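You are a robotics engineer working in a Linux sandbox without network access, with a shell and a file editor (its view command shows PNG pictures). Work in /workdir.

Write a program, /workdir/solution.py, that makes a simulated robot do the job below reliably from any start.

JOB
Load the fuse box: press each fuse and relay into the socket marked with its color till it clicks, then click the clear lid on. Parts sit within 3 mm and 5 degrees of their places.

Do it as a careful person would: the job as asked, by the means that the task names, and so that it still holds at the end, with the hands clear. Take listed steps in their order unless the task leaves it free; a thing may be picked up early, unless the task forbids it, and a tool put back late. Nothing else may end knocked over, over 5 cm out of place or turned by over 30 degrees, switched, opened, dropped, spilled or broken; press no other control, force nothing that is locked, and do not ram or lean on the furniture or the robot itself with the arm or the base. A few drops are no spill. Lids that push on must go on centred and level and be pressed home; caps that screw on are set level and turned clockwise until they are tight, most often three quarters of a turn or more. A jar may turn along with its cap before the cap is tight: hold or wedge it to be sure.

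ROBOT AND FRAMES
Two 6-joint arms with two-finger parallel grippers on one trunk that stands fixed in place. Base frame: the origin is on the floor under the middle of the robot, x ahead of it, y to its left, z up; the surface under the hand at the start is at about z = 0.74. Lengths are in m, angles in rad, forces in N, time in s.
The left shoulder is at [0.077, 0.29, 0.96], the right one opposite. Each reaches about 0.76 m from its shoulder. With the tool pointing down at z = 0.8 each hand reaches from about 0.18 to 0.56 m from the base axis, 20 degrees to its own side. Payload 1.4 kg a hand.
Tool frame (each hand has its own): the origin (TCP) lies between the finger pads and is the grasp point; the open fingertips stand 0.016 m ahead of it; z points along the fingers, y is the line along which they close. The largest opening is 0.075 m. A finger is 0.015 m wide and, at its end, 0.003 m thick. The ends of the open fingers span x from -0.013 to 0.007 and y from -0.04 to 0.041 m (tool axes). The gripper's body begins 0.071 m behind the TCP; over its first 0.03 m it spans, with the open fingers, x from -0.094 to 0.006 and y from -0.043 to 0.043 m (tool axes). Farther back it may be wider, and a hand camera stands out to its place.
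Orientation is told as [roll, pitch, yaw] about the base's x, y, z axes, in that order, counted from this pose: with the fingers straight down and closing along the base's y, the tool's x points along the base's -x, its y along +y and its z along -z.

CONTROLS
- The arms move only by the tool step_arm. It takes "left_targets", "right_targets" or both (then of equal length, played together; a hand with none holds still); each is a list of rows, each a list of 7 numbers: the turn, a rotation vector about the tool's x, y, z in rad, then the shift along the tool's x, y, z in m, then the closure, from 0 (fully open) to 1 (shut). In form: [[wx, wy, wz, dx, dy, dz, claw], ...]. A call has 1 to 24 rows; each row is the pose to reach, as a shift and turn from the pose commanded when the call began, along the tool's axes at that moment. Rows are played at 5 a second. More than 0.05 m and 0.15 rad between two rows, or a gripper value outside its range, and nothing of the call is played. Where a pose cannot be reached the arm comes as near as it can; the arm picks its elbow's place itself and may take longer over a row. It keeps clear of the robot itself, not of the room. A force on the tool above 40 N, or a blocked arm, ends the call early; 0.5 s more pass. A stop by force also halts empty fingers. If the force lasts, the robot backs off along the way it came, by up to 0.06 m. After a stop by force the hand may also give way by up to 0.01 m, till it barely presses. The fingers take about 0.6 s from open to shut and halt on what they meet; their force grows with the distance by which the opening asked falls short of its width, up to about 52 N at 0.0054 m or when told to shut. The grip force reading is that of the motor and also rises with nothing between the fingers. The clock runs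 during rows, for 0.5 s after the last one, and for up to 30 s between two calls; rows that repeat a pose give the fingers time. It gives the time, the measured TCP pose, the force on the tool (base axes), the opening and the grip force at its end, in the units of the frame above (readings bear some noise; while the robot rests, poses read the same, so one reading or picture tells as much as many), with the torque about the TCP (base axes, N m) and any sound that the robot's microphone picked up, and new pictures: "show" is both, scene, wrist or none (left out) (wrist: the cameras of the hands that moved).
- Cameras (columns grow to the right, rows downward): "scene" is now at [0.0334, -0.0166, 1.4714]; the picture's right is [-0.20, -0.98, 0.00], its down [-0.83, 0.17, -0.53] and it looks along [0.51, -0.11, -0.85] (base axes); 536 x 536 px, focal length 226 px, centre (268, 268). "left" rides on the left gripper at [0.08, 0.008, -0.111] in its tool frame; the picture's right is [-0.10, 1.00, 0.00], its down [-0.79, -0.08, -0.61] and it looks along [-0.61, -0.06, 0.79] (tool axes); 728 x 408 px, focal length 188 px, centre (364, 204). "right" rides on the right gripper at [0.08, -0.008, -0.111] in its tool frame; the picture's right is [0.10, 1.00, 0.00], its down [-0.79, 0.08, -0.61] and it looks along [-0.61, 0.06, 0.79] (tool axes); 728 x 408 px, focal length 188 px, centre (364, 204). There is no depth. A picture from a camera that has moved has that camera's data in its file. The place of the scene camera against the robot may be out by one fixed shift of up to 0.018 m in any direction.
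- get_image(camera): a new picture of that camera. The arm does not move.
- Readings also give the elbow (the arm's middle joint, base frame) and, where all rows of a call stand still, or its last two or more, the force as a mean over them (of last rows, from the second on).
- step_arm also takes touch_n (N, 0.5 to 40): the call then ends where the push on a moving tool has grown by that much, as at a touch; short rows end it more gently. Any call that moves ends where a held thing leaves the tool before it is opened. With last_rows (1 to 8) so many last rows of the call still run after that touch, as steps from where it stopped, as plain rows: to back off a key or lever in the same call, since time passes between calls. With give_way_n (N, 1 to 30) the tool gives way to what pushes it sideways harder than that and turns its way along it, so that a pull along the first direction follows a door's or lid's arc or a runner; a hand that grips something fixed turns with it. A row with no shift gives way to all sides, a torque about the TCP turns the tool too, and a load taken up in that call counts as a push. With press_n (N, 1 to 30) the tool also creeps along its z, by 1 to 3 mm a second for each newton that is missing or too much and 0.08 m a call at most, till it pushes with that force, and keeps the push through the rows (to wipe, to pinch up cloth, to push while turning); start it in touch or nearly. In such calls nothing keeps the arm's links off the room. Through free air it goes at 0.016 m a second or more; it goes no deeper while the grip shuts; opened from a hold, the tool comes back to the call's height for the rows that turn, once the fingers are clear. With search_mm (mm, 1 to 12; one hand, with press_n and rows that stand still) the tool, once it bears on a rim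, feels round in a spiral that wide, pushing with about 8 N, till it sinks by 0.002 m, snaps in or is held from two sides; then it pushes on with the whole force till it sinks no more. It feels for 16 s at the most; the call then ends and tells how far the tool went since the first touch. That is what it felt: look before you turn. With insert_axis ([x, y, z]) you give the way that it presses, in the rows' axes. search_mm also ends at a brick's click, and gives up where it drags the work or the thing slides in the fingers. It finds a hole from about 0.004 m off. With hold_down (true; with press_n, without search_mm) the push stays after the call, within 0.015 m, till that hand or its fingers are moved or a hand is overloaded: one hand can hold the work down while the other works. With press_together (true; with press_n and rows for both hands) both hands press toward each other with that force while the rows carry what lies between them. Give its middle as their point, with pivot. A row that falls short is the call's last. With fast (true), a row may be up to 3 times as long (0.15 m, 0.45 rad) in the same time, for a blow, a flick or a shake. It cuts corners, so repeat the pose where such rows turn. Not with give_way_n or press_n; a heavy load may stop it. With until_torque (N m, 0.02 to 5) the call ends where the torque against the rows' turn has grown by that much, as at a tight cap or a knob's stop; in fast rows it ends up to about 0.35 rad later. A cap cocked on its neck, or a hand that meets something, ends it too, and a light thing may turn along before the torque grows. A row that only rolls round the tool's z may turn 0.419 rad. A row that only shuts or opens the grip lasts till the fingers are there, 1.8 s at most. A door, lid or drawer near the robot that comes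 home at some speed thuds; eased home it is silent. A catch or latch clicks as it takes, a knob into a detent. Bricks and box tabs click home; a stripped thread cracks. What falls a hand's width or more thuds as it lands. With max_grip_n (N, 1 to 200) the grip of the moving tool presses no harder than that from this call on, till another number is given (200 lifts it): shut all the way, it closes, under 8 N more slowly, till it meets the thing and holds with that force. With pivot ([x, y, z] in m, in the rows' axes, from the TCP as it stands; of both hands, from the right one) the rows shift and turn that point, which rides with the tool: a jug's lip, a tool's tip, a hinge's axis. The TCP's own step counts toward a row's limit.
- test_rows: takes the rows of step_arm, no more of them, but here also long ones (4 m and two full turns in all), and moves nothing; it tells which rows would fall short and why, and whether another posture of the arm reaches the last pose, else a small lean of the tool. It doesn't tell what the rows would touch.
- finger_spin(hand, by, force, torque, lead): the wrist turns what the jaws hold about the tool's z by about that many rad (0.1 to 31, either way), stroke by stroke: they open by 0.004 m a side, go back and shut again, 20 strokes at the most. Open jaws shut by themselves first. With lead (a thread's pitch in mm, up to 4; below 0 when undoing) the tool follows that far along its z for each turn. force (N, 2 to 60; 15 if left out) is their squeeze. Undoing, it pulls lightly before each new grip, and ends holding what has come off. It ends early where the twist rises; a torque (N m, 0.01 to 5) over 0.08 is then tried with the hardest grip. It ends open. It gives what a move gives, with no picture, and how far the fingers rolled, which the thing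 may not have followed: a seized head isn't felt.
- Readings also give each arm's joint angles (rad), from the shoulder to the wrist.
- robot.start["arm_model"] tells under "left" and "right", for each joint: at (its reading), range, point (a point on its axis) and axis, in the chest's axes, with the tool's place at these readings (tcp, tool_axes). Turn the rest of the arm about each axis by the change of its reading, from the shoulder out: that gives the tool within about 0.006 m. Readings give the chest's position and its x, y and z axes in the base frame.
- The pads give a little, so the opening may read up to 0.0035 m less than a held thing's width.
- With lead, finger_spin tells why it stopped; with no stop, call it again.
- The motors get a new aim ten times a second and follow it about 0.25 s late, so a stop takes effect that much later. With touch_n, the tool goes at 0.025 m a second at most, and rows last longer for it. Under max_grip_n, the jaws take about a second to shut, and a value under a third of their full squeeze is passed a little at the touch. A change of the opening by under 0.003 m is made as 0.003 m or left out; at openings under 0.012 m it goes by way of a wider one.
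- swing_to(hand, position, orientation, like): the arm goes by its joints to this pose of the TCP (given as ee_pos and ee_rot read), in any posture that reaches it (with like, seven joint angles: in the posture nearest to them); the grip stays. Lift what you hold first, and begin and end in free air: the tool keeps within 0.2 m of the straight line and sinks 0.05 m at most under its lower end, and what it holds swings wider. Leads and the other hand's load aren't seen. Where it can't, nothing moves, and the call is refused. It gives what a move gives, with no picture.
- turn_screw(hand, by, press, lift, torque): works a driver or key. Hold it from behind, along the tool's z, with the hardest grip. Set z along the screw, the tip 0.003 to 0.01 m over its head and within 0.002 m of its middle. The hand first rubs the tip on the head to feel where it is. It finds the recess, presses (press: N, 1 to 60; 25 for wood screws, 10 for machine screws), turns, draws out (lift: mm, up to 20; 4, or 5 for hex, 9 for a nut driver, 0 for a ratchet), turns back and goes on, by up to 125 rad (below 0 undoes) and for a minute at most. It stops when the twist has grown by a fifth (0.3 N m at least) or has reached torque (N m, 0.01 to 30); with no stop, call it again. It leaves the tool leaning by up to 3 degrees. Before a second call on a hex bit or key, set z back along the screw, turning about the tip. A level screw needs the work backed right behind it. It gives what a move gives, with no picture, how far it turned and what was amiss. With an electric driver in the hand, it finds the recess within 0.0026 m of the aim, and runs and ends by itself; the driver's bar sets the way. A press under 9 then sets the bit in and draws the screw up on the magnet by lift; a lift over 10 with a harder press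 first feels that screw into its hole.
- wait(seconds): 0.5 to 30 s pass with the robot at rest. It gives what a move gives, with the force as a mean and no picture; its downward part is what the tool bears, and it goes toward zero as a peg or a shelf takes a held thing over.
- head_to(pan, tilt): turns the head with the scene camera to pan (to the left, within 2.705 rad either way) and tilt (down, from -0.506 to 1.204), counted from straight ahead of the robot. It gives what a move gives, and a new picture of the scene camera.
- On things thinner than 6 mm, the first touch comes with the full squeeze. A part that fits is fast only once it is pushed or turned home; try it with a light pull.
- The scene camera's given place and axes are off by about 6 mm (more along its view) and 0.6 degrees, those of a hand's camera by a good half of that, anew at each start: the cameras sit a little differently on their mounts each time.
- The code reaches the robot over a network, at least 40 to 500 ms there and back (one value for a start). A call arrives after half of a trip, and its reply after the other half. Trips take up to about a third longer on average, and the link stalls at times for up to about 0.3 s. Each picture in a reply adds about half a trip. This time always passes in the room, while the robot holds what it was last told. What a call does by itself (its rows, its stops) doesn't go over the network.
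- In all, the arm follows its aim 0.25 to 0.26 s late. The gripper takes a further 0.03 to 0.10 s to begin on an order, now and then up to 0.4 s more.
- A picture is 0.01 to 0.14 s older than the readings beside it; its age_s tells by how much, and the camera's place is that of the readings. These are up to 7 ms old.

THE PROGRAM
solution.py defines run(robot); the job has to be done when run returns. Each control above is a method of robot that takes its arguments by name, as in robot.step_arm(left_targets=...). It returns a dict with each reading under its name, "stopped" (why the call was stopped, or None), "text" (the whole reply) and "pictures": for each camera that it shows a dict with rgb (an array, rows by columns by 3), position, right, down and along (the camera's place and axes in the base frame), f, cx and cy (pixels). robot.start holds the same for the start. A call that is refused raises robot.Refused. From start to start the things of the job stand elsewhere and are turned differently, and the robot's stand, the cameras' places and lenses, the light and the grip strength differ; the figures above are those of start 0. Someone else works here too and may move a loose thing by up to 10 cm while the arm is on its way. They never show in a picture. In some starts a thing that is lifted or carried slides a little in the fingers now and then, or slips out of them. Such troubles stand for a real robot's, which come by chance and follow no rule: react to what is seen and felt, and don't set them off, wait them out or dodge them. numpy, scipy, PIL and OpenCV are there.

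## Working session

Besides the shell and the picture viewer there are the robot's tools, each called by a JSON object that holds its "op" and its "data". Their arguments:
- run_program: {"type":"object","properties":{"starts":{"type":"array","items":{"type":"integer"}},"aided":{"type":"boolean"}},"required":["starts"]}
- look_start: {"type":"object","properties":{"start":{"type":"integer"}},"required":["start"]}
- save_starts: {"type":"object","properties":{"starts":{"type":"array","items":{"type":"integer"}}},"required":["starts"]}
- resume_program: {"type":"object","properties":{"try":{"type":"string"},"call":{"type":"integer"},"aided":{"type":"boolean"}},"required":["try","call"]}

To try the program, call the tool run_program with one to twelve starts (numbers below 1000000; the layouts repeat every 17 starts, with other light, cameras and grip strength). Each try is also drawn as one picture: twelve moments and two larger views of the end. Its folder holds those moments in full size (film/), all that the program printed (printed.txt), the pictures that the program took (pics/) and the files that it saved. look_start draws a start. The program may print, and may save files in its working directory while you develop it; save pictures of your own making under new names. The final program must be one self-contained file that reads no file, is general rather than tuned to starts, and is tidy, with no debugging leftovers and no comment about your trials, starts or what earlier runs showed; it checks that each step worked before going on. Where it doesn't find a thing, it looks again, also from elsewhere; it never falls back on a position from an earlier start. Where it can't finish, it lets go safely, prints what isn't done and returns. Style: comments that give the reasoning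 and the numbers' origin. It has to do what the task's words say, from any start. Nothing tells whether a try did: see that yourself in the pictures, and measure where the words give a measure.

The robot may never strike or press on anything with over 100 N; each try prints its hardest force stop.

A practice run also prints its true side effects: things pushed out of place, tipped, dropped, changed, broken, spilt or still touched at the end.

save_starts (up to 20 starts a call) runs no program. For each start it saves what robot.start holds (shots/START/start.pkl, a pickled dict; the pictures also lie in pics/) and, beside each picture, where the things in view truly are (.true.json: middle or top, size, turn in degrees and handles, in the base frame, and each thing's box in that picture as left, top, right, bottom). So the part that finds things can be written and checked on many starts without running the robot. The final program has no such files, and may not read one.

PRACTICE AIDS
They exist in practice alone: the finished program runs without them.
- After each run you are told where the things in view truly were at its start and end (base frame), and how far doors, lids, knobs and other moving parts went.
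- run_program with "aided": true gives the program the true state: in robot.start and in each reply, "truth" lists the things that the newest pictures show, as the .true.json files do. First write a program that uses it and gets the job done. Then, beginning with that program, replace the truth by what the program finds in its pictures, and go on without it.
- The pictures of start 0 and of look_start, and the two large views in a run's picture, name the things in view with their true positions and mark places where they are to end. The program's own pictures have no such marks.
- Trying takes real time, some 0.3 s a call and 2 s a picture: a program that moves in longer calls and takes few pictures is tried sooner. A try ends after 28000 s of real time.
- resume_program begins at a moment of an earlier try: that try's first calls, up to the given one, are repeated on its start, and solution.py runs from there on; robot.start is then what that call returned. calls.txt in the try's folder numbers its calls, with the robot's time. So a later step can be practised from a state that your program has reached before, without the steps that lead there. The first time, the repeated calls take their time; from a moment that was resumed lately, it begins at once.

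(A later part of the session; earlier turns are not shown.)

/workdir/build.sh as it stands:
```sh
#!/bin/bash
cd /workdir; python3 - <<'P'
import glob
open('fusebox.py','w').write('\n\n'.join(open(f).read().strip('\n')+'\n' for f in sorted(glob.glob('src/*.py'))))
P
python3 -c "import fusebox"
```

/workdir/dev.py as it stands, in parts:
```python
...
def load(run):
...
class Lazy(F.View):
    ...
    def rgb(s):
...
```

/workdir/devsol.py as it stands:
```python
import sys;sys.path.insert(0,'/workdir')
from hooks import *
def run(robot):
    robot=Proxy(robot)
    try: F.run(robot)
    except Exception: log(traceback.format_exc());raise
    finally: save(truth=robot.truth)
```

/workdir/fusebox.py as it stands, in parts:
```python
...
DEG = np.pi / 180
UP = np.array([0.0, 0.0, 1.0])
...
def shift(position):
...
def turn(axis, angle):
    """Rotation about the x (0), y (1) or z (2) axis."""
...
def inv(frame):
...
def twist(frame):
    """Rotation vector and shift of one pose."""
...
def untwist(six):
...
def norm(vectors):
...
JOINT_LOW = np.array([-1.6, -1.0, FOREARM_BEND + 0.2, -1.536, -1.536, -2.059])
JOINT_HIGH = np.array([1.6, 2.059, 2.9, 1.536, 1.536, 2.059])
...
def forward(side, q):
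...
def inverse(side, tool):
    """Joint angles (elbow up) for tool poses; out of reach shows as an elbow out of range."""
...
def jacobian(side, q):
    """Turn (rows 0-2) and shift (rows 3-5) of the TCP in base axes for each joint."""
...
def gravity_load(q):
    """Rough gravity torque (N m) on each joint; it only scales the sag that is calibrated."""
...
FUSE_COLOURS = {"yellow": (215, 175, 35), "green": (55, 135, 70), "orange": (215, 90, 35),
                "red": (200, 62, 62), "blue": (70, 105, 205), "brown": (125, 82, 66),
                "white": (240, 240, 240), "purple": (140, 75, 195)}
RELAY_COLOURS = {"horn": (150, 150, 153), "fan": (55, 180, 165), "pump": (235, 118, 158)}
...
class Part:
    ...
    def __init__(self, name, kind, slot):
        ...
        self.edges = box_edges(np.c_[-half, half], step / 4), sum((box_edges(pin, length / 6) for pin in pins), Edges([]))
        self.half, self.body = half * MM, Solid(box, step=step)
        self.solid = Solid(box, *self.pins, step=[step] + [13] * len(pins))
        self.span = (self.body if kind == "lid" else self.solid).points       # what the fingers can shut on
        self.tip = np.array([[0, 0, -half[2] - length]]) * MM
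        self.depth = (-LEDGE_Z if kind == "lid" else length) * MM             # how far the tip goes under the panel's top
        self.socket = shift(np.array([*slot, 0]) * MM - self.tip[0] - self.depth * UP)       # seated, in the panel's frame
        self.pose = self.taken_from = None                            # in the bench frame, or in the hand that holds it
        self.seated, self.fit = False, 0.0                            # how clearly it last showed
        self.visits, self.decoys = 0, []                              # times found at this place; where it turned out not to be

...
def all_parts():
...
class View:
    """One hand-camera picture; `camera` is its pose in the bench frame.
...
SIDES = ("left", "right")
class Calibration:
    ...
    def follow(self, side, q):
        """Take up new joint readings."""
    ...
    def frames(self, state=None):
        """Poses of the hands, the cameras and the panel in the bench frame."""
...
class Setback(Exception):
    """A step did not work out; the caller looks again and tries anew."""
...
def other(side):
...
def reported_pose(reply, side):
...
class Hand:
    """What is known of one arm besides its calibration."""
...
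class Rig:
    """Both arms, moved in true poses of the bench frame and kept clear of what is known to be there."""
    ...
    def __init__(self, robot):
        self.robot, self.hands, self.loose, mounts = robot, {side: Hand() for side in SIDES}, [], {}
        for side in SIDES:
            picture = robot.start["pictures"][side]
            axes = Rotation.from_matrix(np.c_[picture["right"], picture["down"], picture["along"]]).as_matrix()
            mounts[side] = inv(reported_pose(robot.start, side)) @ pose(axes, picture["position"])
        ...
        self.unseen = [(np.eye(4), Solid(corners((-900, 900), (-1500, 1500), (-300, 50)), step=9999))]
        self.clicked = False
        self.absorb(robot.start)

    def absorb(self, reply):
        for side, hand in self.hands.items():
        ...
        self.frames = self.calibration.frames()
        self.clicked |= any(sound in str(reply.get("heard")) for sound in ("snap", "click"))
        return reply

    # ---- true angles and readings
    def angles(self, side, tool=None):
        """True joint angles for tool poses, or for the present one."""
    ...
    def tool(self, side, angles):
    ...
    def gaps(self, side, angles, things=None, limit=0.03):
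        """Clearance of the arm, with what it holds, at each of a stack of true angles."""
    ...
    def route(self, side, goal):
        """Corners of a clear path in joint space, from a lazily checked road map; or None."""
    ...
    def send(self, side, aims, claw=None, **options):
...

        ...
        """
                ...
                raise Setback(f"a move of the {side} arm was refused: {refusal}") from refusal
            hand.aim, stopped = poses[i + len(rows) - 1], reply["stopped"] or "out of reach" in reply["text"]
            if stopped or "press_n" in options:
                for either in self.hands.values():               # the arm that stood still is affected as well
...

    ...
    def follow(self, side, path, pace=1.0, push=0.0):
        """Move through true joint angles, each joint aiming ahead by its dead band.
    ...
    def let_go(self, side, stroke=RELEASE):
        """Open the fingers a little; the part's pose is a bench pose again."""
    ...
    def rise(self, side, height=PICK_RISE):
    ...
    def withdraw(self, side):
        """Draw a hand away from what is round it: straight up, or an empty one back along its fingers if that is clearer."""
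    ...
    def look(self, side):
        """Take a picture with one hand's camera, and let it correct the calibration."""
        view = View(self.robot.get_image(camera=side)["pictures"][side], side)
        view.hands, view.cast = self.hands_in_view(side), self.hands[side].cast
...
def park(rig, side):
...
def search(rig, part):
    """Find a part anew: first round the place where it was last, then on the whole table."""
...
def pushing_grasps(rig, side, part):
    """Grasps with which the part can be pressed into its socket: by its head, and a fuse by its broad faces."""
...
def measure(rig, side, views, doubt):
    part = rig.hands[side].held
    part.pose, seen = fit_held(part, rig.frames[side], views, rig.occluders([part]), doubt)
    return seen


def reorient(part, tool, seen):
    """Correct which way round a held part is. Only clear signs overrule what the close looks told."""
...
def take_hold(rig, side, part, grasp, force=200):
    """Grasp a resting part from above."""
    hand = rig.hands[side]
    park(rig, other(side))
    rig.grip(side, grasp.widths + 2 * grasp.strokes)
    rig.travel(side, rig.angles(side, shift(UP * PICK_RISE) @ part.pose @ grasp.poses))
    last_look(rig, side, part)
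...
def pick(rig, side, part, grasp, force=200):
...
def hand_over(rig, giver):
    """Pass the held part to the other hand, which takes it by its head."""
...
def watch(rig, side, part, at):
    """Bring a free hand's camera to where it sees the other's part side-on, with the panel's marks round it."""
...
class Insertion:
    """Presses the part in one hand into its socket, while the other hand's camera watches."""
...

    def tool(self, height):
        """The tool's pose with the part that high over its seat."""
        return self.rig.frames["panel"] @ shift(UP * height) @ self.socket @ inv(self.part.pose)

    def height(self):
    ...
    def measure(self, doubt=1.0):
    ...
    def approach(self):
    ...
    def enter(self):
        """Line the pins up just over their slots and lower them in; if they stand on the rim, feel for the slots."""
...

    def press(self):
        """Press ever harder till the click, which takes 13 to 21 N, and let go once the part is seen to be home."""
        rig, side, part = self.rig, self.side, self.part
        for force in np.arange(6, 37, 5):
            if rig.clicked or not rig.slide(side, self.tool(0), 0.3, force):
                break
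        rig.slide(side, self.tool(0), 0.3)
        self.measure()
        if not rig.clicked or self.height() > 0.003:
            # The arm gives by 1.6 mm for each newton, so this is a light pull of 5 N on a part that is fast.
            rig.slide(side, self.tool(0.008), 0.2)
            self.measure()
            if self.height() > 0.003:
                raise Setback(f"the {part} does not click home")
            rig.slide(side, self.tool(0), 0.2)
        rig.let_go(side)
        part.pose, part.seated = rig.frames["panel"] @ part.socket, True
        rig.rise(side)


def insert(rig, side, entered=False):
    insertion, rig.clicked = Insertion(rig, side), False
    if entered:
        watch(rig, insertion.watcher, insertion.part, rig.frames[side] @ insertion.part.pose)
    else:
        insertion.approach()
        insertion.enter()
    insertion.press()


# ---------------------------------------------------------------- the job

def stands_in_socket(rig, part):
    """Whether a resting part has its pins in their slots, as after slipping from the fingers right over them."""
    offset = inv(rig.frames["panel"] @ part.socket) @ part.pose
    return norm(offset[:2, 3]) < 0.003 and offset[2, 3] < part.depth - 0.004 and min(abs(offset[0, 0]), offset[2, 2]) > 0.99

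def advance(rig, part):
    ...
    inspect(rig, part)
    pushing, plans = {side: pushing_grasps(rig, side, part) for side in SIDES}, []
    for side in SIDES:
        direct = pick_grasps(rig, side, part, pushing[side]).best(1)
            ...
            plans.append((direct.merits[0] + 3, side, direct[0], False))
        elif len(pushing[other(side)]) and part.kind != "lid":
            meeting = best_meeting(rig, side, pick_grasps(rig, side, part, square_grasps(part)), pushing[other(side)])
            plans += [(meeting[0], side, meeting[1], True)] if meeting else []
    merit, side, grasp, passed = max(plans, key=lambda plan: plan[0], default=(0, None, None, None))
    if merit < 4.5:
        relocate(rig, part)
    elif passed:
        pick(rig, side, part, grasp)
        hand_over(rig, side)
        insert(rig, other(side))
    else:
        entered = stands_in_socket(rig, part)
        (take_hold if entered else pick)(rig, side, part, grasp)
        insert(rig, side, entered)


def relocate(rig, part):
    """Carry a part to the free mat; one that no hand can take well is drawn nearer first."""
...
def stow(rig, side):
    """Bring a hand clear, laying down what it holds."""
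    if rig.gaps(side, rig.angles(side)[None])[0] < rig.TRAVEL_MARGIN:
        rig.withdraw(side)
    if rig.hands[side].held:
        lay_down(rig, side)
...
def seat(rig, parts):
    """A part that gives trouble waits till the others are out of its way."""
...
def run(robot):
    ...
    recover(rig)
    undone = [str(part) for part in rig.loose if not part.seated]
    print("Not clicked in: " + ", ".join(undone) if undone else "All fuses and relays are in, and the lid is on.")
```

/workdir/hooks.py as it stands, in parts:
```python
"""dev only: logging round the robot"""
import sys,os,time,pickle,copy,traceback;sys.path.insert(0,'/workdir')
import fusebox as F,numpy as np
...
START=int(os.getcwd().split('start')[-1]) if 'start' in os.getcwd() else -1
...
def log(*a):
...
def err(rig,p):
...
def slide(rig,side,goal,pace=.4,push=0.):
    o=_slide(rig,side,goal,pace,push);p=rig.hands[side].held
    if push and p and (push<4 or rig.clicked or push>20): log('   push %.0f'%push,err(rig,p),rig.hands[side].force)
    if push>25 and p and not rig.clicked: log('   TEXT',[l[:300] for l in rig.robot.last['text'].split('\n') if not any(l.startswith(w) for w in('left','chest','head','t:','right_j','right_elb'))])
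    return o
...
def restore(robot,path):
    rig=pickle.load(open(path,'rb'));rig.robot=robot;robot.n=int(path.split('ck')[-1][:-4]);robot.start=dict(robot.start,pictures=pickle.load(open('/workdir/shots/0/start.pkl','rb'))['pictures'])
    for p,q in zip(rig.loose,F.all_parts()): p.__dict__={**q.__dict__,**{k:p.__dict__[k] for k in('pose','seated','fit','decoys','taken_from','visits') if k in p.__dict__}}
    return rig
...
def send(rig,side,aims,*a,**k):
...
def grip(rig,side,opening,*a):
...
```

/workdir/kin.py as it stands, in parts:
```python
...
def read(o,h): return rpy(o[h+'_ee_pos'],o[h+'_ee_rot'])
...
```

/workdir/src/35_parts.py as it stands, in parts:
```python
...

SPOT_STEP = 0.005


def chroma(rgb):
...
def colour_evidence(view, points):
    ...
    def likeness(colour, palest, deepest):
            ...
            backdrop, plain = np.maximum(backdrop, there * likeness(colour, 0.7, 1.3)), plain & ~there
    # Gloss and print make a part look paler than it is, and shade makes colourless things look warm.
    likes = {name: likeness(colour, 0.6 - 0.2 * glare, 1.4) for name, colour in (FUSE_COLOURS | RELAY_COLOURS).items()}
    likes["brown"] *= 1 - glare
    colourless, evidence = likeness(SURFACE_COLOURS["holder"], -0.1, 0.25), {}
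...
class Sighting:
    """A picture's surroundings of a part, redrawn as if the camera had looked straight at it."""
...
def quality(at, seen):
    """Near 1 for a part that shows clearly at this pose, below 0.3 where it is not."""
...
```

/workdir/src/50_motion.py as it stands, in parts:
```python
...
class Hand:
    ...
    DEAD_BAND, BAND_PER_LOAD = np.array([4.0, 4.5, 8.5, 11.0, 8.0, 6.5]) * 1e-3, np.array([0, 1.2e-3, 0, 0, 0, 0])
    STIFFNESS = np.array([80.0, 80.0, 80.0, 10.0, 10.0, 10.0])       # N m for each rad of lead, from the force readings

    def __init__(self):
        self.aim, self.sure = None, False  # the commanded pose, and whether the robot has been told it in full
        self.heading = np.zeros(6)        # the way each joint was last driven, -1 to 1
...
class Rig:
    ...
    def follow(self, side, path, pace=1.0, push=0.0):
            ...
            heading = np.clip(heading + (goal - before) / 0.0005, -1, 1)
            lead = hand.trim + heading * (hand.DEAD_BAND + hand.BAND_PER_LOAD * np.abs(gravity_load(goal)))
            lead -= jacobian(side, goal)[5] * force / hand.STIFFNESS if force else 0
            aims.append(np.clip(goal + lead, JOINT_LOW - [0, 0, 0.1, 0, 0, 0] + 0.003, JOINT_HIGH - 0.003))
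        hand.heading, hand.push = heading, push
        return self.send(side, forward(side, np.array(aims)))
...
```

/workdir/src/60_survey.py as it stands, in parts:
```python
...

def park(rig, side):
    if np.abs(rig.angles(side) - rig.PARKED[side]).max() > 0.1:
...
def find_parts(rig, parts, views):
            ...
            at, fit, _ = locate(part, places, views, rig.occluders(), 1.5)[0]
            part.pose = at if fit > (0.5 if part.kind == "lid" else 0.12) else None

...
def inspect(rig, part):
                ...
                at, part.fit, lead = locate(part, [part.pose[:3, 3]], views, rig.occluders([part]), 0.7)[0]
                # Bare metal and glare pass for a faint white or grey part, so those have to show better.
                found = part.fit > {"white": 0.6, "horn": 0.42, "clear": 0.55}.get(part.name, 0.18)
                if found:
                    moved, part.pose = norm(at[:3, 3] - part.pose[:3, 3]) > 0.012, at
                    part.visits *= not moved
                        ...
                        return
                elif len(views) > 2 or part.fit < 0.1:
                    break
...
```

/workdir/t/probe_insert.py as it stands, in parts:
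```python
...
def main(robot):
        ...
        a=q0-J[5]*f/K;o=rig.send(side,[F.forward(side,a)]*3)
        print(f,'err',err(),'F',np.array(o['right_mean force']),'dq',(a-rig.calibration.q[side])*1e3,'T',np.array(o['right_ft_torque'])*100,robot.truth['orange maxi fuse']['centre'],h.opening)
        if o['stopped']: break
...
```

```bash
cd /workdir; cat > solution.py <<'E'
import sys;sys.path.insert(0,'/workdir')
import fusebox as F,numpy as np
np.set_printoptions(precision=1,suppress=True,linewidth=200)
def run(robot):
    o=robot.start;T0=F.reported_pose(o,'right');q=F.inverse('right',T0);J=F.jacobian('right',q);piv=F.shift(T0[:3,3]-[0,0,.025])
    def aim(f,rx=0,ry=0):
        qq=F.inverse('right',piv@F.untwist([rx*F.DEG,ry*F.DEG,0,0,0,0])@F.inv(piv)@T0);return F.forward('right',qq-J[5]*f/F.Hand.STIFFNESS)
    cur=np.array([31,0,0.])
    def go(*b):
        nonlocal cur;b=np.array(b,float)
        o=robot.step_arm(right_targets=[[*F.twist(F.inv(aim(*cur))@aim(*x)).tolist(),1.] for x in np.linspace(cur,b,4)[1:]],show='wrist');cur=b
        print(b,np.degrees(o['right_ee_rot']),o['right_force'],o['right_ft_torque'],o['stopped'],o.get('heard'),[(t['centre'],t['yaw'],t['tilt']) for t in o['truth'] if 'horn' in t['name'] or 'panel' in t['name']]);return o.get('heard')
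    for b in [(18,0,0),(18,3,0),(18,0,3),(18,-3,0),(18,0,-3),(18,0,0)]:
        if go(*b): break
    go(18,0,0);go(0,0,0)
E
```

```text
(no output)
```

{"op": "resume_program", "data": {"try": "025_start52", "call": 698, "aided": true}}

```text
start 52: the program ran to its end; ended at 1449 s after 6 calls; force stops 0; side effects: fb relay grey is still touched; picture: runs/029_start52/film.png
truly, at the start (base frame, m): yellow maxi fuse middle [0.515, 0.045, 0.774], turned -90.0 degrees; green maxi fuse middle [0.387, -0.205, 0.752], turned 179.0 degrees; orange maxi fuse middle [0.515, -0.029, 0.774], turned -90.0 degrees; red maxi fuse middle [0.381, -0.087, 0.751], turned 150.0 degrees; blue maxi fuse middle [0.382, -0.143, 0.752], turned 180.0 degrees; brown maxi fuse middle [0.515, 0.008, 0.774], turned -90.0 degrees; white maxi fuse middle [0.366, -0.032, 0.744], turned -168.0 degrees; purple maxi fuse middle [0.673, 0.152, 0.744], turned 96.0 degrees; horn relay middle [0.669, 0.04, 0.769], turned 129.0 degrees; fan relay middle [0.627, -0.122, 0.769], turned 121.0 degrees; pump relay middle [0.515, 0.161, 0.754], turned 50.0 degrees; fuse box lid middle [0.581, -0.548, 0.786], turned 117.0 degrees; black fuse panel middle [0.505, -0.23, 0.775], turned -90.0 degrees; fuse box parts board middle [0.545, -0.23, 0.754], turned -90.0 degrees; mailer leaflet middle [0.617, 0.66, 0.913], turned -90.0 degrees
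truly, at the end (base frame, m): yellow maxi fuse middle [0.515, 0.045, 0.774], turned -90.0 degrees; green maxi fuse middle [0.487, -0.162, 0.8], turned -90.0 degrees; orange maxi fuse middle [0.487, -0.189, 0.8], turned -90.0 degrees; red maxi fuse middle [0.487, -0.216, 0.8], turned 90.0 degrees; blue maxi fuse middle [0.487, -0.243, 0.8], turned -90.0 degrees; brown maxi fuse middle [0.488, -0.27, 0.8], turned -90.0 degrees; white maxi fuse middle [0.488, -0.297, 0.8], turned 90.0 degrees; purple maxi fuse middle [0.487, -0.324, 0.8], turned -90.0 degrees; horn relay middle [0.537, -0.16, 0.803], turned 90.0 degrees; fan relay middle [0.537, -0.23, 0.803], turned -90.0 degrees; pump relay middle [0.537, -0.3, 0.803], turned -90.0 degrees; fuse box lid middle [0.581, -0.548, 0.786], turned 117.0 degrees; fuse box parts board middle [0.545, -0.23, 0.754], turned -90.0 degrees; black fuse panel middle [0.506, -0.23, 0.775], turned -90.0 degrees; fuse box leaflet middle [0.81, -0.23, 0.873], turned -90.0 degrees
[18.  0.  0.] [ 1.9 -6.2  1.4] [3.3, 1.1, 18.2] [-0.2, -0.17, 0.02] None None [([0.537, -0.16, 0.804], 90.0, 3), ([0.506, -0.23, 0.775], -90.0, 0)]
[18.  3.  0.] [ 3.2 -6.7  1.4] [1.3, 1.3, 18.1] [-0.49, -0.28, -0.09] None None [([0.537, -0.16, 0.804], 90.0, 4), ([0.506, -0.23, 0.775], -90.0, 0)]
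[18.  0.  3.] [ 2.2 -3.4  1.5] [-3.1, -0.5, 15.4] [-0.28, -0.33, 0.04] None None [([0.538, -0.16, 0.804], 90.0, 6), ([0.506, -0.23, 0.775], -90.0, 0)]
[18. -3.  0.] [ 0.  -5.7  1.8] [1.8, 0.2, 17.3] [0.04, -0.1, 0.03] None snap [([0.537, -0.16, 0.803], 90.0, 3), ([0.506, -0.23, 0.775], -90.0, 0)]
[18.  0.  0.] [ 1.  -6.4  1.5] [2.8, 1.0, 18.3] [-0.21, -0.18, 0.03] None None [([0.537, -0.16, 0.803], 90.0, 2), ([0.506, -0.23, 0.775], -90.0, 0)]
[0. 0. 0.] [ 1.5 -6.2  1.4] [-1.0, 1.1, -2.6] [-0.23, -0.15, 0.0] None None [([0.537, -0.16, 0.803], 90.0, 3), ([0.506, -0.23, 0.775], -90.0, 0)]
```

```bash
cd /workdir; python3 - <<'E'
import glob,re,collections
C=collections.defaultdict(list)
for f in glob.glob('runs/02[24]*/log.txt'):
    last=None
    for l in open(f):
        m=re.search(r'push (\d+)',l)
        if m: last=int(m.group(1))
        m=re.search(r'SEATED \w+ (\w+)',l)
        if m: C[m.group(1)].append(last)
for k,v in C.items(): print(k,sorted(collections.Counter(v).items()))
def sub(f,a,b,n=1):
    s=open('src/'+f).read();assert s.count(a)>=1,(f,a);assert n==0 or s.count(a)==n,(f,a,s.count(a));open('src/'+f,'w').write(s.replace(a,b))
s=open('src/80_steps.py').read()
i=s.index('    def press(self):')
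s=s[:i]+'''    def press(self):
        """Press ever harder till the click, let go, and judge by the click and by how high the part stands.

        The click takes 13 to 21 N. A part that leans by 3 degrees stops short of it, so it is rocked as well.
        More than 28 N would take so much lead that the arm counts as blocked.
        """
        rig, side, part = self.rig, self.side, self.part
        circle = turn(2, np.arange(7) * np.pi / 3)[:, :3, 0] * DEG
        strokes = [(force, 0 * UP) for force in (6, 11, 16, 21)] + [(21, lean) for lean in 3 * circle]
        for force, lean in strokes + [(28, 0 * UP)] + [(28, lean) for lean in 5 * circle]:
            if part.clicked or not rig.slide(side, self.tool(0, lean), 0.3, force):
                break
        rig.slide(side, self.tool(0), 0.3)
        self.measure()
        # The clips hold even a part that has not clicked so well that a pull would lift the panel. So it stays
        # there to be pressed anew, and after three rounds either sign of being home has to do.
        signs = [part.clicked, self.height() < 0.003]
        part.presses += 1
        part.seated = all(signs) or (any(signs) and part.presses >= 3)
        if not part.seated:
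            raise Setback(f"the {part} does not click home")
        rig.let_go(side)
        part.pose = rig.frames["panel"] @ part.socket
        rig.rise(side)


def insert(rig, side, entered=False):
    insertion = Insertion(rig, side)
    if entered:
        watch(rig, insertion.watcher, insertion.part, rig.frames[side] @ insertion.part.pose)
    else:
        insertion.part.clicked = False
        insertion.approach()
        insertion.enter()
    insertion.press()
'''
open('src/80_steps.py','w').write(s)
sub('80_steps.py','''    def tool(self, height):
        """The tool's pose with the part that high over its seat."""
        return self.rig.frames["panel"] @ shift(UP * height) @ self.socket @ inv(self.part.pose)
''','''    def tool(self, height, lean=(0, 0, 0)):
        """The tool's pose with the part that high over its seat, and leaning by a rotation vector about its foot."""
        foot = self.socket[:3, 3] * [1, 1, 0]
        moved = untwist(np.r_[lean, foot + UP * height]) @ shift(-foot)
        return self.rig.frames["panel"] @ moved @ self.socket @ inv(self.part.pose)
''')
sub('80_steps.py','''    hand = rig.hands[side]
    park(rig, other(side))
    rig.grip(side, grasp.widths + 2 * grasp.strokes)
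''','''    hand, rig.subject = rig.hands[side], part
    park(rig, other(side))
    rig.grip(side, grasp.widths + 2 * grasp.strokes)
''')
sub('50_motion.py','''        self.clicked = False
''','''        self.subject = None               # the part last reached for, to which a click belongs
''')
sub('50_motion.py','''        self.clicked |= any(sound in str(reply.get("heard")) for sound in ("snap", "click"))
        return reply
''','''        return self.listen(reply)

    def listen(self, reply):
        if self.subject and any(sound in str(reply.get("heard")) for sound in ("snap", "click")):
            self.subject.clicked = True
        return reply
''')
sub('50_motion.py','View(self.robot.get_image(camera=side)["pictures"][side], side)','View(self.listen(self.robot.get_image(camera=side))["pictures"][side], side)')
sub('50_motion.py','''            hand.aim, stopped = poses[i + len(rows) - 1], reply["stopped"] or "out of reach" in reply["text"]
''','''            hand.aim = poses[i + len(rows) - 1]
            stopped = reply["stopped"] or any(words in reply["text"] for words in ("out of reach", "commanded pose"))
''')
sub('20_equipment.py','''        self.seated, self.fit = False, 0.0                            # how clearly it last showed
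''','''        self.seated, self.clicked, self.presses = False, False, 0
        self.fit = 0.0                                                # how clearly it last showed
''')
sub('90_job.py','''def stands_in_socket(rig, part):
    """Whether a resting part has its pins in their slots, as after slipping from the fingers right over them."""
    offset = inv(rig.frames["panel"] @ part.socket) @ part.pose
''','''def stands_in_socket(rig, part, at):
    """Whether a part at a pose has its pins in their slots; it must not be pulled on then."""
    offset = inv(rig.frames["panel"] @ part.socket) @ at
''')
sub('90_job.py','''    if merit < 4.5:
        relocate(rig, part)
    elif passed:
        pick(rig, side, part, grasp)
        hand_over(rig, side)
        insert(rig, other(side))
    else:
        entered = stands_in_socket(rig, part)
        (take_hold if entered else pick)(rig, side, part, grasp)
        insert(rig, side, entered)
''','''    if entered and not plans:
        raise Setback(f"neither hand can press the {part} home")
    if entered:
        take_hold(rig, side, part, grasp)
        insert(rig, side, entered)
    elif merit < 4.5:
        relocate(rig, part)
    else:
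        pick(rig, side, part, grasp)
        if passed:
            hand_over(rig, side)
        insert(rig, other(side) if passed else side)
''')
sub('90_job.py','''    pushing, plans = {side: pushing_grasps(rig, side, part) for side in SIDES}, []
''','''    entered = stands_in_socket(rig, part, part.pose)
    pushing, plans = {side: pushing_grasps(rig, side, part) for side in SIDES}, []
''')
sub('90_job.py','''and part.kind != "lid":
            meeting''','''and part.kind != "lid" and not entered:
            meeting''')
sub('90_job.py','''    if rig.gaps(side, rig.angles(side)[None])[0] < rig.TRAVEL_MARGIN:
        rig.withdraw(side)
''','''    part = rig.hands[side].held
    if part and stands_in_socket(rig, part, rig.frames[side] @ part.pose):
        rig.let_go(side)
    if rig.gaps(side, rig.angles(side)[None])[0] < rig.TRAVEL_MARGIN:
        rig.withdraw(side)
''')
sub('90_job.py','if not part.seated]\n    print','if not (part.seated and part.clicked)]\n    print')
s=open('hooks.py').read()
s=s.replace("rig.clicked or push>20","p.clicked or push>20").replace("    if push>25 and p and not rig.clicked: log('   TEXT'","    if 0: log('   TEXT'").replace("('pose','seated','fit','decoys','taken_from','visits')","('pose','seated','fit','decoys','taken_from','visits','clicked','presses')").replace("rig.robot=robot;robot.n","rig.robot=robot;rig.subject=None;robot.n")
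open('hooks.py','w').write(s)
E
./build.sh; grep -n "clicked" fusebox.py | cut -c1-100
```

```text
fuse [(3, 3), (6, 1), (11, 22), (16, 103), (21, 3)]
relay [(16, 36), (21, 13)]
lid [(16, 1), (21, 6), (26, 5), (31, 2)]
432:        self.seated, self.clicked, self.presses = False, False, 0
1229:            self.subject.clicked = True
2122:            if part.clicked or not rig.slide(side, self.tool(0, lean), 0.3, force):
2126:        # The clips hold even a part that has not clicked so well that a pull would lift the pa
2128:        signs = [part.clicked, self.height() < 0.003]
2143:        insertion.part.clicked = False
2271:    undone = [str(part) for part in rig.loose if not (part.seated and part.clicked)]
2272:    print("Not clicked in: " + ", ".join(undone) if undone else "All fuses and relays are in, a
```

```bash
cd /workdir; grep -h -B3 "SEATED clear" runs/02[24]*/log.txt | grep push | cut -c1-130; cat > solution.py <<'E'
import sys;sys.path.insert(0,'/workdir')
import fusebox as F,numpy as np
np.set_printoptions(precision=1,suppress=True,linewidth=200)
def run(robot):
    o=robot.start;q=F.inverse('right',F.reported_pose(o,'right'));J=F.jacobian('right',q)
    aim=lambda f:F.forward('right',q-J[5]*f/F.Hand.STIFFNESS)
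    print(J[5]*100)
    def go(a,b,n):
        o=robot.step_arm(right_targets=[[*F.twist(F.inv(aim(a))@aim(f)).tolist(),1.] for f in np.linspace(a,b,n+1)[1:]])
        print(a,b,o['right_ee_pos'],o['right_force'],o['stopped'],[l[:300] for l in o['text'].split('\n') if not l.startswith(('left','chest','head','right_','right j','t:','stops so'))]);return o
    for f in np.arange(31,38,.7):
        if go(f,f+.7,3)['right_force'][2]<10 or go(f+.7,f+.7,1)['right_force'][2]<10: break
E
```

```text
[766 1500]    push 26 at[-1. -0. 16.] e[-1.3 -0.1 -5.3] tilt 0.6/0 yaw 90.1/90 q0.91 [-0.3 -0.5 20.3]
[678 1314]    push 26 at[-1. -1. 17.] e[-1.2 -1.1 -4.1] tilt 0.2/0 yaw 90.4/90 q0.82 [ 0.8 -1.9 20.7]
[690 1403]    push 26 at[-1. -2. 16.] e[-0.9 -2.2 -5.1] tilt 0.8/0 yaw 90.1/90 q0.93 [-4.  -1.4 21.1]
[684 1500]    push 31 at[-4. -0. 13.] e[-4.  -0.1 -8.5] tilt 1.2/0 yaw 90.1/90 q0.95 [ 0.9 -1.6 20.9]
[642 1428]    push 26 at[-2. -1. 14.] e[-2.  -1.4 -6.9] tilt 0.8/0 yaw 90.0/90 q0.97 [ 2.6  1.1 17.5]
[718 1718]    push 16 at[ 1.  0. 18.] e[ 0.5  0.4 -2.9] tilt 0.2/0 yaw 90.1/90 q0.92 [ 4.4  2.4 12.9]
[647 1287]    push 21 at[-1. -1. 17.] e[-0.6 -0.9 -4. ] tilt 0.2/0 yaw 90.1/90 q0.90 [-1.9 -1.3 16. ]
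[732 1619]    push 21 at[ 0. -3. 17.] e[ 0.3 -2.7 -4.3] tilt 0.7/0 yaw 89.8/90 q0.93 [ 1.8  1.3 16.4]
[734 1461]    push 26 at[-1. -1. 17.] e[-0.7 -1.1 -3.8] tilt 0.3/0 yaw 90.1/90 q0.86 [-1.1 -0.9 19.6]
[871 1837]    push 21 at[-1. -1. 17.] e[-0.9 -0.6 -4.1] tilt 0.1/0 yaw 90.1/90 q0.98 [ 1.5  0.4 16.5]
[819 1625]    push 21 at[-1. -1. 16.] e[-0.9 -1.3 -4.6] tilt 1.0/0 yaw 89.9/90 q0.90 [-6.1 -2.5 16.7]
[758 1662]    push 21 at[-0. -1. 17.] e[-0.2 -1.4 -3.9] tilt 0.7/0 yaw 89.9/90 q0.90 [-4.6 -0.5 17.8]
[886 1716]    push 31 at[-5. -2. 13.] e[-4.6 -2.5 -8.2] tilt 1.4/0 yaw 89.9/90 q0.89 [ 0.7  0.7 22.8]
[734 1495]    push 21 at[ 0. -1. 18.] e[ 0.4 -1.  -2.6] tilt 0.3/0 yaw 90.0/90 q0.85 [ 1.8 -0.2 15.4]
```

{"op": "resume_program", "data": {"try": "025_start52", "call": 698}}

```text
start 52: the program ran to its end; ended at 1445 s after 4 calls; force stops 0; side effects: fb relay grey is still touched; picture: runs/030_start52/film.png
truly, at the start (base frame, m): yellow maxi fuse middle [0.515, 0.045, 0.774], turned -90.0 degrees; green maxi fuse middle [0.387, -0.205, 0.752], turned 179.0 degrees; orange maxi fuse middle [0.515, -0.029, 0.774], turned -90.0 degrees; red maxi fuse middle [0.381, -0.087, 0.751], turned 150.0 degrees; blue maxi fuse middle [0.382, -0.143, 0.752], turned 180.0 degrees; brown maxi fuse middle [0.515, 0.008, 0.774], turned -90.0 degrees; white maxi fuse middle [0.366, -0.032, 0.744], turned -168.0 degrees; purple maxi fuse middle [0.673, 0.152, 0.744], turned 96.0 degrees; horn relay middle [0.669, 0.04, 0.769], turned 129.0 degrees; fan relay middle [0.627, -0.122, 0.769], turned 121.0 degrees; pump relay middle [0.515, 0.161, 0.754], turned 50.0 degrees; fuse box lid middle [0.581, -0.548, 0.786], turned 117.0 degrees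; black fuse panel middle [0.505, -0.23, 0.775], turned -90.0 degrees; fuse box parts board middle [0.545, -0.23, 0.754], turned -90.0 degrees; mailer leaflet middle [0.617, 0.66, 0.913], turned -90.0 degrees
truly, at the end (base frame, m): yellow maxi fuse middle [0.515, 0.045, 0.774], turned -90.0 degrees; green maxi fuse middle [0.487, -0.162, 0.8], turned -90.0 degrees; orange maxi fuse middle [0.487, -0.189, 0.8], turned -90.0 degrees; red maxi fuse middle [0.487, -0.216, 0.8], turned 90.0 degrees; blue maxi fuse middle [0.487, -0.243, 0.8], turned -90.0 degrees; brown maxi fuse middle [0.488, -0.27, 0.8], turned -90.0 degrees; white maxi fuse middle [0.488, -0.297, 0.8], turned 90.0 degrees; purple maxi fuse middle [0.487, -0.324, 0.8], turned -90.0 degrees; horn relay middle [0.537, -0.16, 0.804], turned 90.0 degrees; fan relay middle [0.537, -0.23, 0.803], turned -90.0 degrees; pump relay middle [0.537, -0.3, 0.803], turned -90.0 degrees; fuse box lid middle [0.581, -0.548, 0.786], turned 117.0 degrees; fuse box parts board middle [0.545, -0.23, 0.754], turned -90.0 degrees; black fuse panel middle [0.506, -0.23, 0.775], turned -90.0 degrees; fuse box leaflet middle [0.81, -0.23, 0.873], turned -90.0 degrees
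[  0.  -47.4 -23.5   1.7   1.1  -0.1]
31.0 31.7 [0.5326, -0.1601, 0.8158] [-0.7, 0.1, 28.6] None []
31.7 31.7 [0.5326, -0.1601, 0.8158] [-1.5, -0.4, 28.1] None []
31.7 32.4 [0.5322, -0.1606, 0.8136] [-2.6, 0.2, 27.7] None []
32.4 32.4 [0.5362, -0.1595, 0.8248] [-0.6, 0.0, 3.6] None []
```

```bash
cd /workdir; python3 - <<'E'
def sub(f,a,b,n=1):
    s=open('src/'+f).read();assert s.count(a)>=1,(f,a);assert n==0 or s.count(a)==n,(f,a,s.count(a));open('src/'+f,'w').write(s.replace(a,b))
sub('50_motion.py','''            lead = hand.trim + heading * (hand.DEAD_BAND + hand.BAND_PER_LOAD * np.abs(gravity_load(goal)))
            lead -= jacobian(side, goal)[5] * force / hand.STIFFNESS if force else 0
            aims.append(np.clip(goal + lead, JOINT_LOW - [0, 0, 0.1, 0, 0, 0] + 0.003, JOINT_HIGH - 0.003))
''','''            aim = goal + hand.trim + heading * (hand.DEAD_BAND + hand.BAND_PER_LOAD * np.abs(gravity_load(goal)))
            if force:
                lead = -jacobian(side, goal)[5] * force / hand.STIFFNESS
                lag = norm((forward(side, aim + lead) - forward(side, now))[:3, 3])
                aim += lead * min(1, hand.MOST_LAG / lag)
            aims.append(np.clip(aim, JOINT_LOW - [0, 0, 0.1, 0, 0, 0] + 0.003, JOINT_HIGH - 0.003))
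''')
sub('50_motion.py','''from the force readings

''','''from the force readings
    MOST_LAG = 0.11                       # the robot drops, without a word, an aim that lies 0.12 m from the tool

''')
sub('80_steps.py','''        The click takes 13 to 21 N. A part that leans by 3 degrees stops short of it, so it is rocked as well.
        More than 28 N would take so much lead that the arm counts as blocked.
''','''        The click takes 13 to 23 N. A part that leans by 3 degrees stops short of it, so it is rocked as well.
''')
sub('80_steps.py','''        strokes = [(force, 0 * UP) for force in (6, 11, 16, 21)] + [(21, lean) for lean in 3 * circle]
        for force, lean in strokes + [(28, 0 * UP)] + [(28, lean) for lean in 5 * circle]:
''','''        strokes = [(force, 0 * UP) for force in (6, 11, 16, 21, 26)] + [(23, lean) for lean in 3 * circle]
        for force, lean in strokes + [(30, 0 * UP), (34, 0 * UP)] + [(30, lean) for lean in 5 * circle]:
''')
sub('35_parts.py','''    likes = {name: likeness(colour, 0.6 - 0.2 * glare, 1.4) for name, colour in (FUSE_COLOURS | RELAY_COLOURS).items()}
''','''    shade = SHADE * np.clip((90 - rgb.max(1)) / 40, 0, 1)
    likes = {name: likeness(colour, 0.6 - 0.2 * glare - shade * (colour[0] < colour[2]), 1.4)
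             for name, colour in (FUSE_COLOURS | RELAY_COLOURS).items()}
''')
sub('35_parts.py','SPOT_STEP = 0.005\n','SPOT_STEP = 0.005\nSHADE = 0.25\n')
E
./build.sh; cat > t/sh.py <<'E'
import sys,re;sys.path.insert(0,'/workdir')
from dev import *
P={p.name:p for p in F.all_parts()};R={}
for d in sorted(glob.glob('runs/024*'))[int(sys.argv[1])::2]:
    L=load(d);V=L['views'];done=set()
    for l in open(d+'/log.txt'):
        m=re.search(r'INSPECT (\w+) \w+ v(\d+)-(\d+)',l)
        if not m or m.group(1) not in('fan','blue','green','purple','horn','brown') or int(m.group(3))+1>=len(V): continue
        n=m.group(1);b=int(m.group(3));vs=V[max(int(m.group(2)),b-2):b+1];nx=V[b+1];at=nx.parts[n];p=P[n]
        if at is None or (n,tuple(at[:2,3].round(2))) in done: continue
        done.add((n,tuple(at[:2,3].round(2))))
        things=[(np.eye(4),F.FIXTURES),(np.eye(4),F.LEAFLET)]+[(a,P[k].solid) for k,a in nx.parts.items() if k!=n and a is not None]
        row=[]
        for F.SHADE in (0,.15,.3):
            row+=[F.quality(at,[F.Sighting(v,p,at,things) for v in w]) for w in (vs,[nx])]
        R.setdefault(n,[]).append(row)
        for v in vs+[nx]: v.__dict__['rgb']=None
for n,r in R.items(): print(n,len(r),'min',(np.min(r,0)*100).round(),'p20',(np.percentile(r,20,0)*100).round(),'med',(np.median(r,0)*100).round())
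E
(./py t/sh.py 0 & ./py t/sh.py 1; wait) 2>&1 | sort
```

```text
blue 8 min [102.  94. 103.  94. 104.  94.] p20 [119.  96. 120.  97. 120.  98.] med [127. 101. 127. 102. 127. 102.]
blue 9 min [111.  76. 111.  76. 112.  76.] p20 [115.  98. 116.  99. 117. 100.] med [124. 103. 124. 104. 124. 104.]
brown 11 min [ 36. -42.  36. -42.  36. -42.] p20 [53. 40. 53. 40. 53. 40.] med [89. 85. 89. 85. 89. 85.]
brown 13 min [56. 26. 56. 26. 56. 26.] p20 [63. 61. 63. 61. 63. 61.] med [72. 68. 72. 68. 72. 68.]
fan 12 min [ 21. -15.  23.   0.  25.  10.] p20 [41. 21. 46. 27. 50. 32.] med [65. 44. 68. 50. 70. 54.]
fan 16 min [32.  9. 37. 11. 41. 13.] p20 [39. 38. 46. 41. 48. 42.] med [57. 64. 59. 68. 60. 71.]
green 6 min [68. 77. 69. 79. 70. 81.] p20 [84. 78. 86. 80. 87. 81.] med [96. 82. 97. 83. 98. 84.]
green 8 min [73. 42. 74. 45. 74. 48.] p20 [93. 59. 94. 61. 95. 62.] med [106.  88. 107.  89. 106.  90.]
horn 11 min [54. 38. 54. 38. 54. 38.] p20 [61. 57. 61. 57. 61. 57.] med [68. 62. 68. 62. 68. 62.]
horn 9 min [55. 26. 55. 26. 55. 26.] p20 [57. 41. 57. 41. 57. 41.] med [63. 56. 63. 56. 63. 56.]
purple 11 min [ 55. -25.  55. -23.  55. -23.] p20 [88. 69. 89. 70. 89. 71.] med [111.  97. 112.  99. 113. 101.]
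purple 12 min [97. 31. 98. 34. 98. 37.] p20 [104.  74. 105.  79. 106.  81.] med [114.  81. 114.  84. 115.  88.]
```

```bash
cd /workdir; python3 - <<'E'
def sub(f,a,b,n=1):
    s=open('src/'+f).read();assert s.count(a)>=1,(f,a);assert n==0 or s.count(a)==n,(f,a,s.count(a));open('src/'+f,'w').write(s.replace(a,b))
sub('35_parts.py','SHADE = 0.25\n','')
sub('35_parts.py','''    # Gloss and print make a part look paler than it is, and shade makes colourless things look warm.
    shade = SHADE * np''','''    # Gloss and print make a part look paler than it is. Shade is warm, which pales cold colours and tints grey.
    shade = 0.25 * np''')
sub('60_survey.py','''            part.pose = at if fit > (0.5 if part.kind == "lid" else 0.12) else None''','''            part.pose = at if fit > (0.5 if part.kind == "lid" else min(LEAST_FIT[part.name], 0.12)) else None''')
sub('60_survey.py','''                # Bare metal and glare pass for a faint white or grey part, so those have to show better.
                found = part.fit > {"white": 0.6, "horn": 0.42, "clear": 0.55}.get(part.name, 0.18)
                if found:
''','''                if part.fit > LEAST_FIT[part.name]:
''')
sub('60_survey.py','''elif len(views) > 2 or part.fit < 0.1:''','''elif len(views) > 2 or part.fit < LEAST_FIT[part.name] / 3:''')
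sub('60_survey.py','''def park(''','''# Bare metal and glare pass for a faint white or grey part, and wood for a brown one, so those have to show better.
LEAST_FIT = (dict.fromkeys(FUSE_COLOURS | RELAY_COLOURS, 0.18)
             | {"fan": 0.06, "white": 0.6, "horn": 0.42, "clear": 0.55})


def park(''')
sub('60_survey.py','''# Bare metal and glare pass for a faint white or grey part, and wood for a brown one, so those have to show better.
''','''# Bare metal and glare pass for a faint white or grey part, so those have to show better than others.
# The teal relay's flanks mirror the mat, and nothing else looks like it.
''')
open('hooks.py','a').write('''
# ---- fault injection (dev only), by start number
DONE=set()
def once(k):
    if k in DONE: return False
    DONE.add(k);return True
def drop(rig,side):
    log('   INJECT drop',err(rig,rig.hands[side].held));rig.send(side,[rig.hands[side].aim]*2,0.3);rig.send(side,[rig.hands[side].aim]*2,1.)
if START in (60,):
    _s2=F.Rig.slide
    def s2(rig,side,goal,pace=.4,push=0.):
        p=rig.hands[side].held
        return _s2(rig,side,goal,pace,min(push,6) if p and p.presses==0 and p.name in('pump','red','clear','white') else push)
    F.Rig.slide=s2
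if START in (61,62,63):
    _ap=F.Insertion.approach
    def ap(s):
        _ap(s)
        if s.part.name in {61:('clear','brown'),62:('red','fan'),63:('white','horn')}[START] and once(s.part.name): drop(s.rig,s.side)
    F.Insertion.approach=ap
    _tr=F.Rig.travel
    def tr(rig,side,goal):
        p=rig.hands[side].held
        if p and p.name in {61:('green',),62:('clear',),63:('clear','pump')}[START] and F.norm(rig.tool(side,goal)[:2,3])<.12 and once(p.name+'t'):
            path=rig.route(side,goal);f={61:.7,62:.5,63:.85}[START];rig.follow(side,np.vstack([path[:-1],path[-2]+f*(path[-1]-path[-2])]));drop(rig,side)
        _tr(rig,side,goal)
    F.Rig.travel=tr
''')
E
./build.sh; cp devsol.py solution.py
```

```text
(no output)
```

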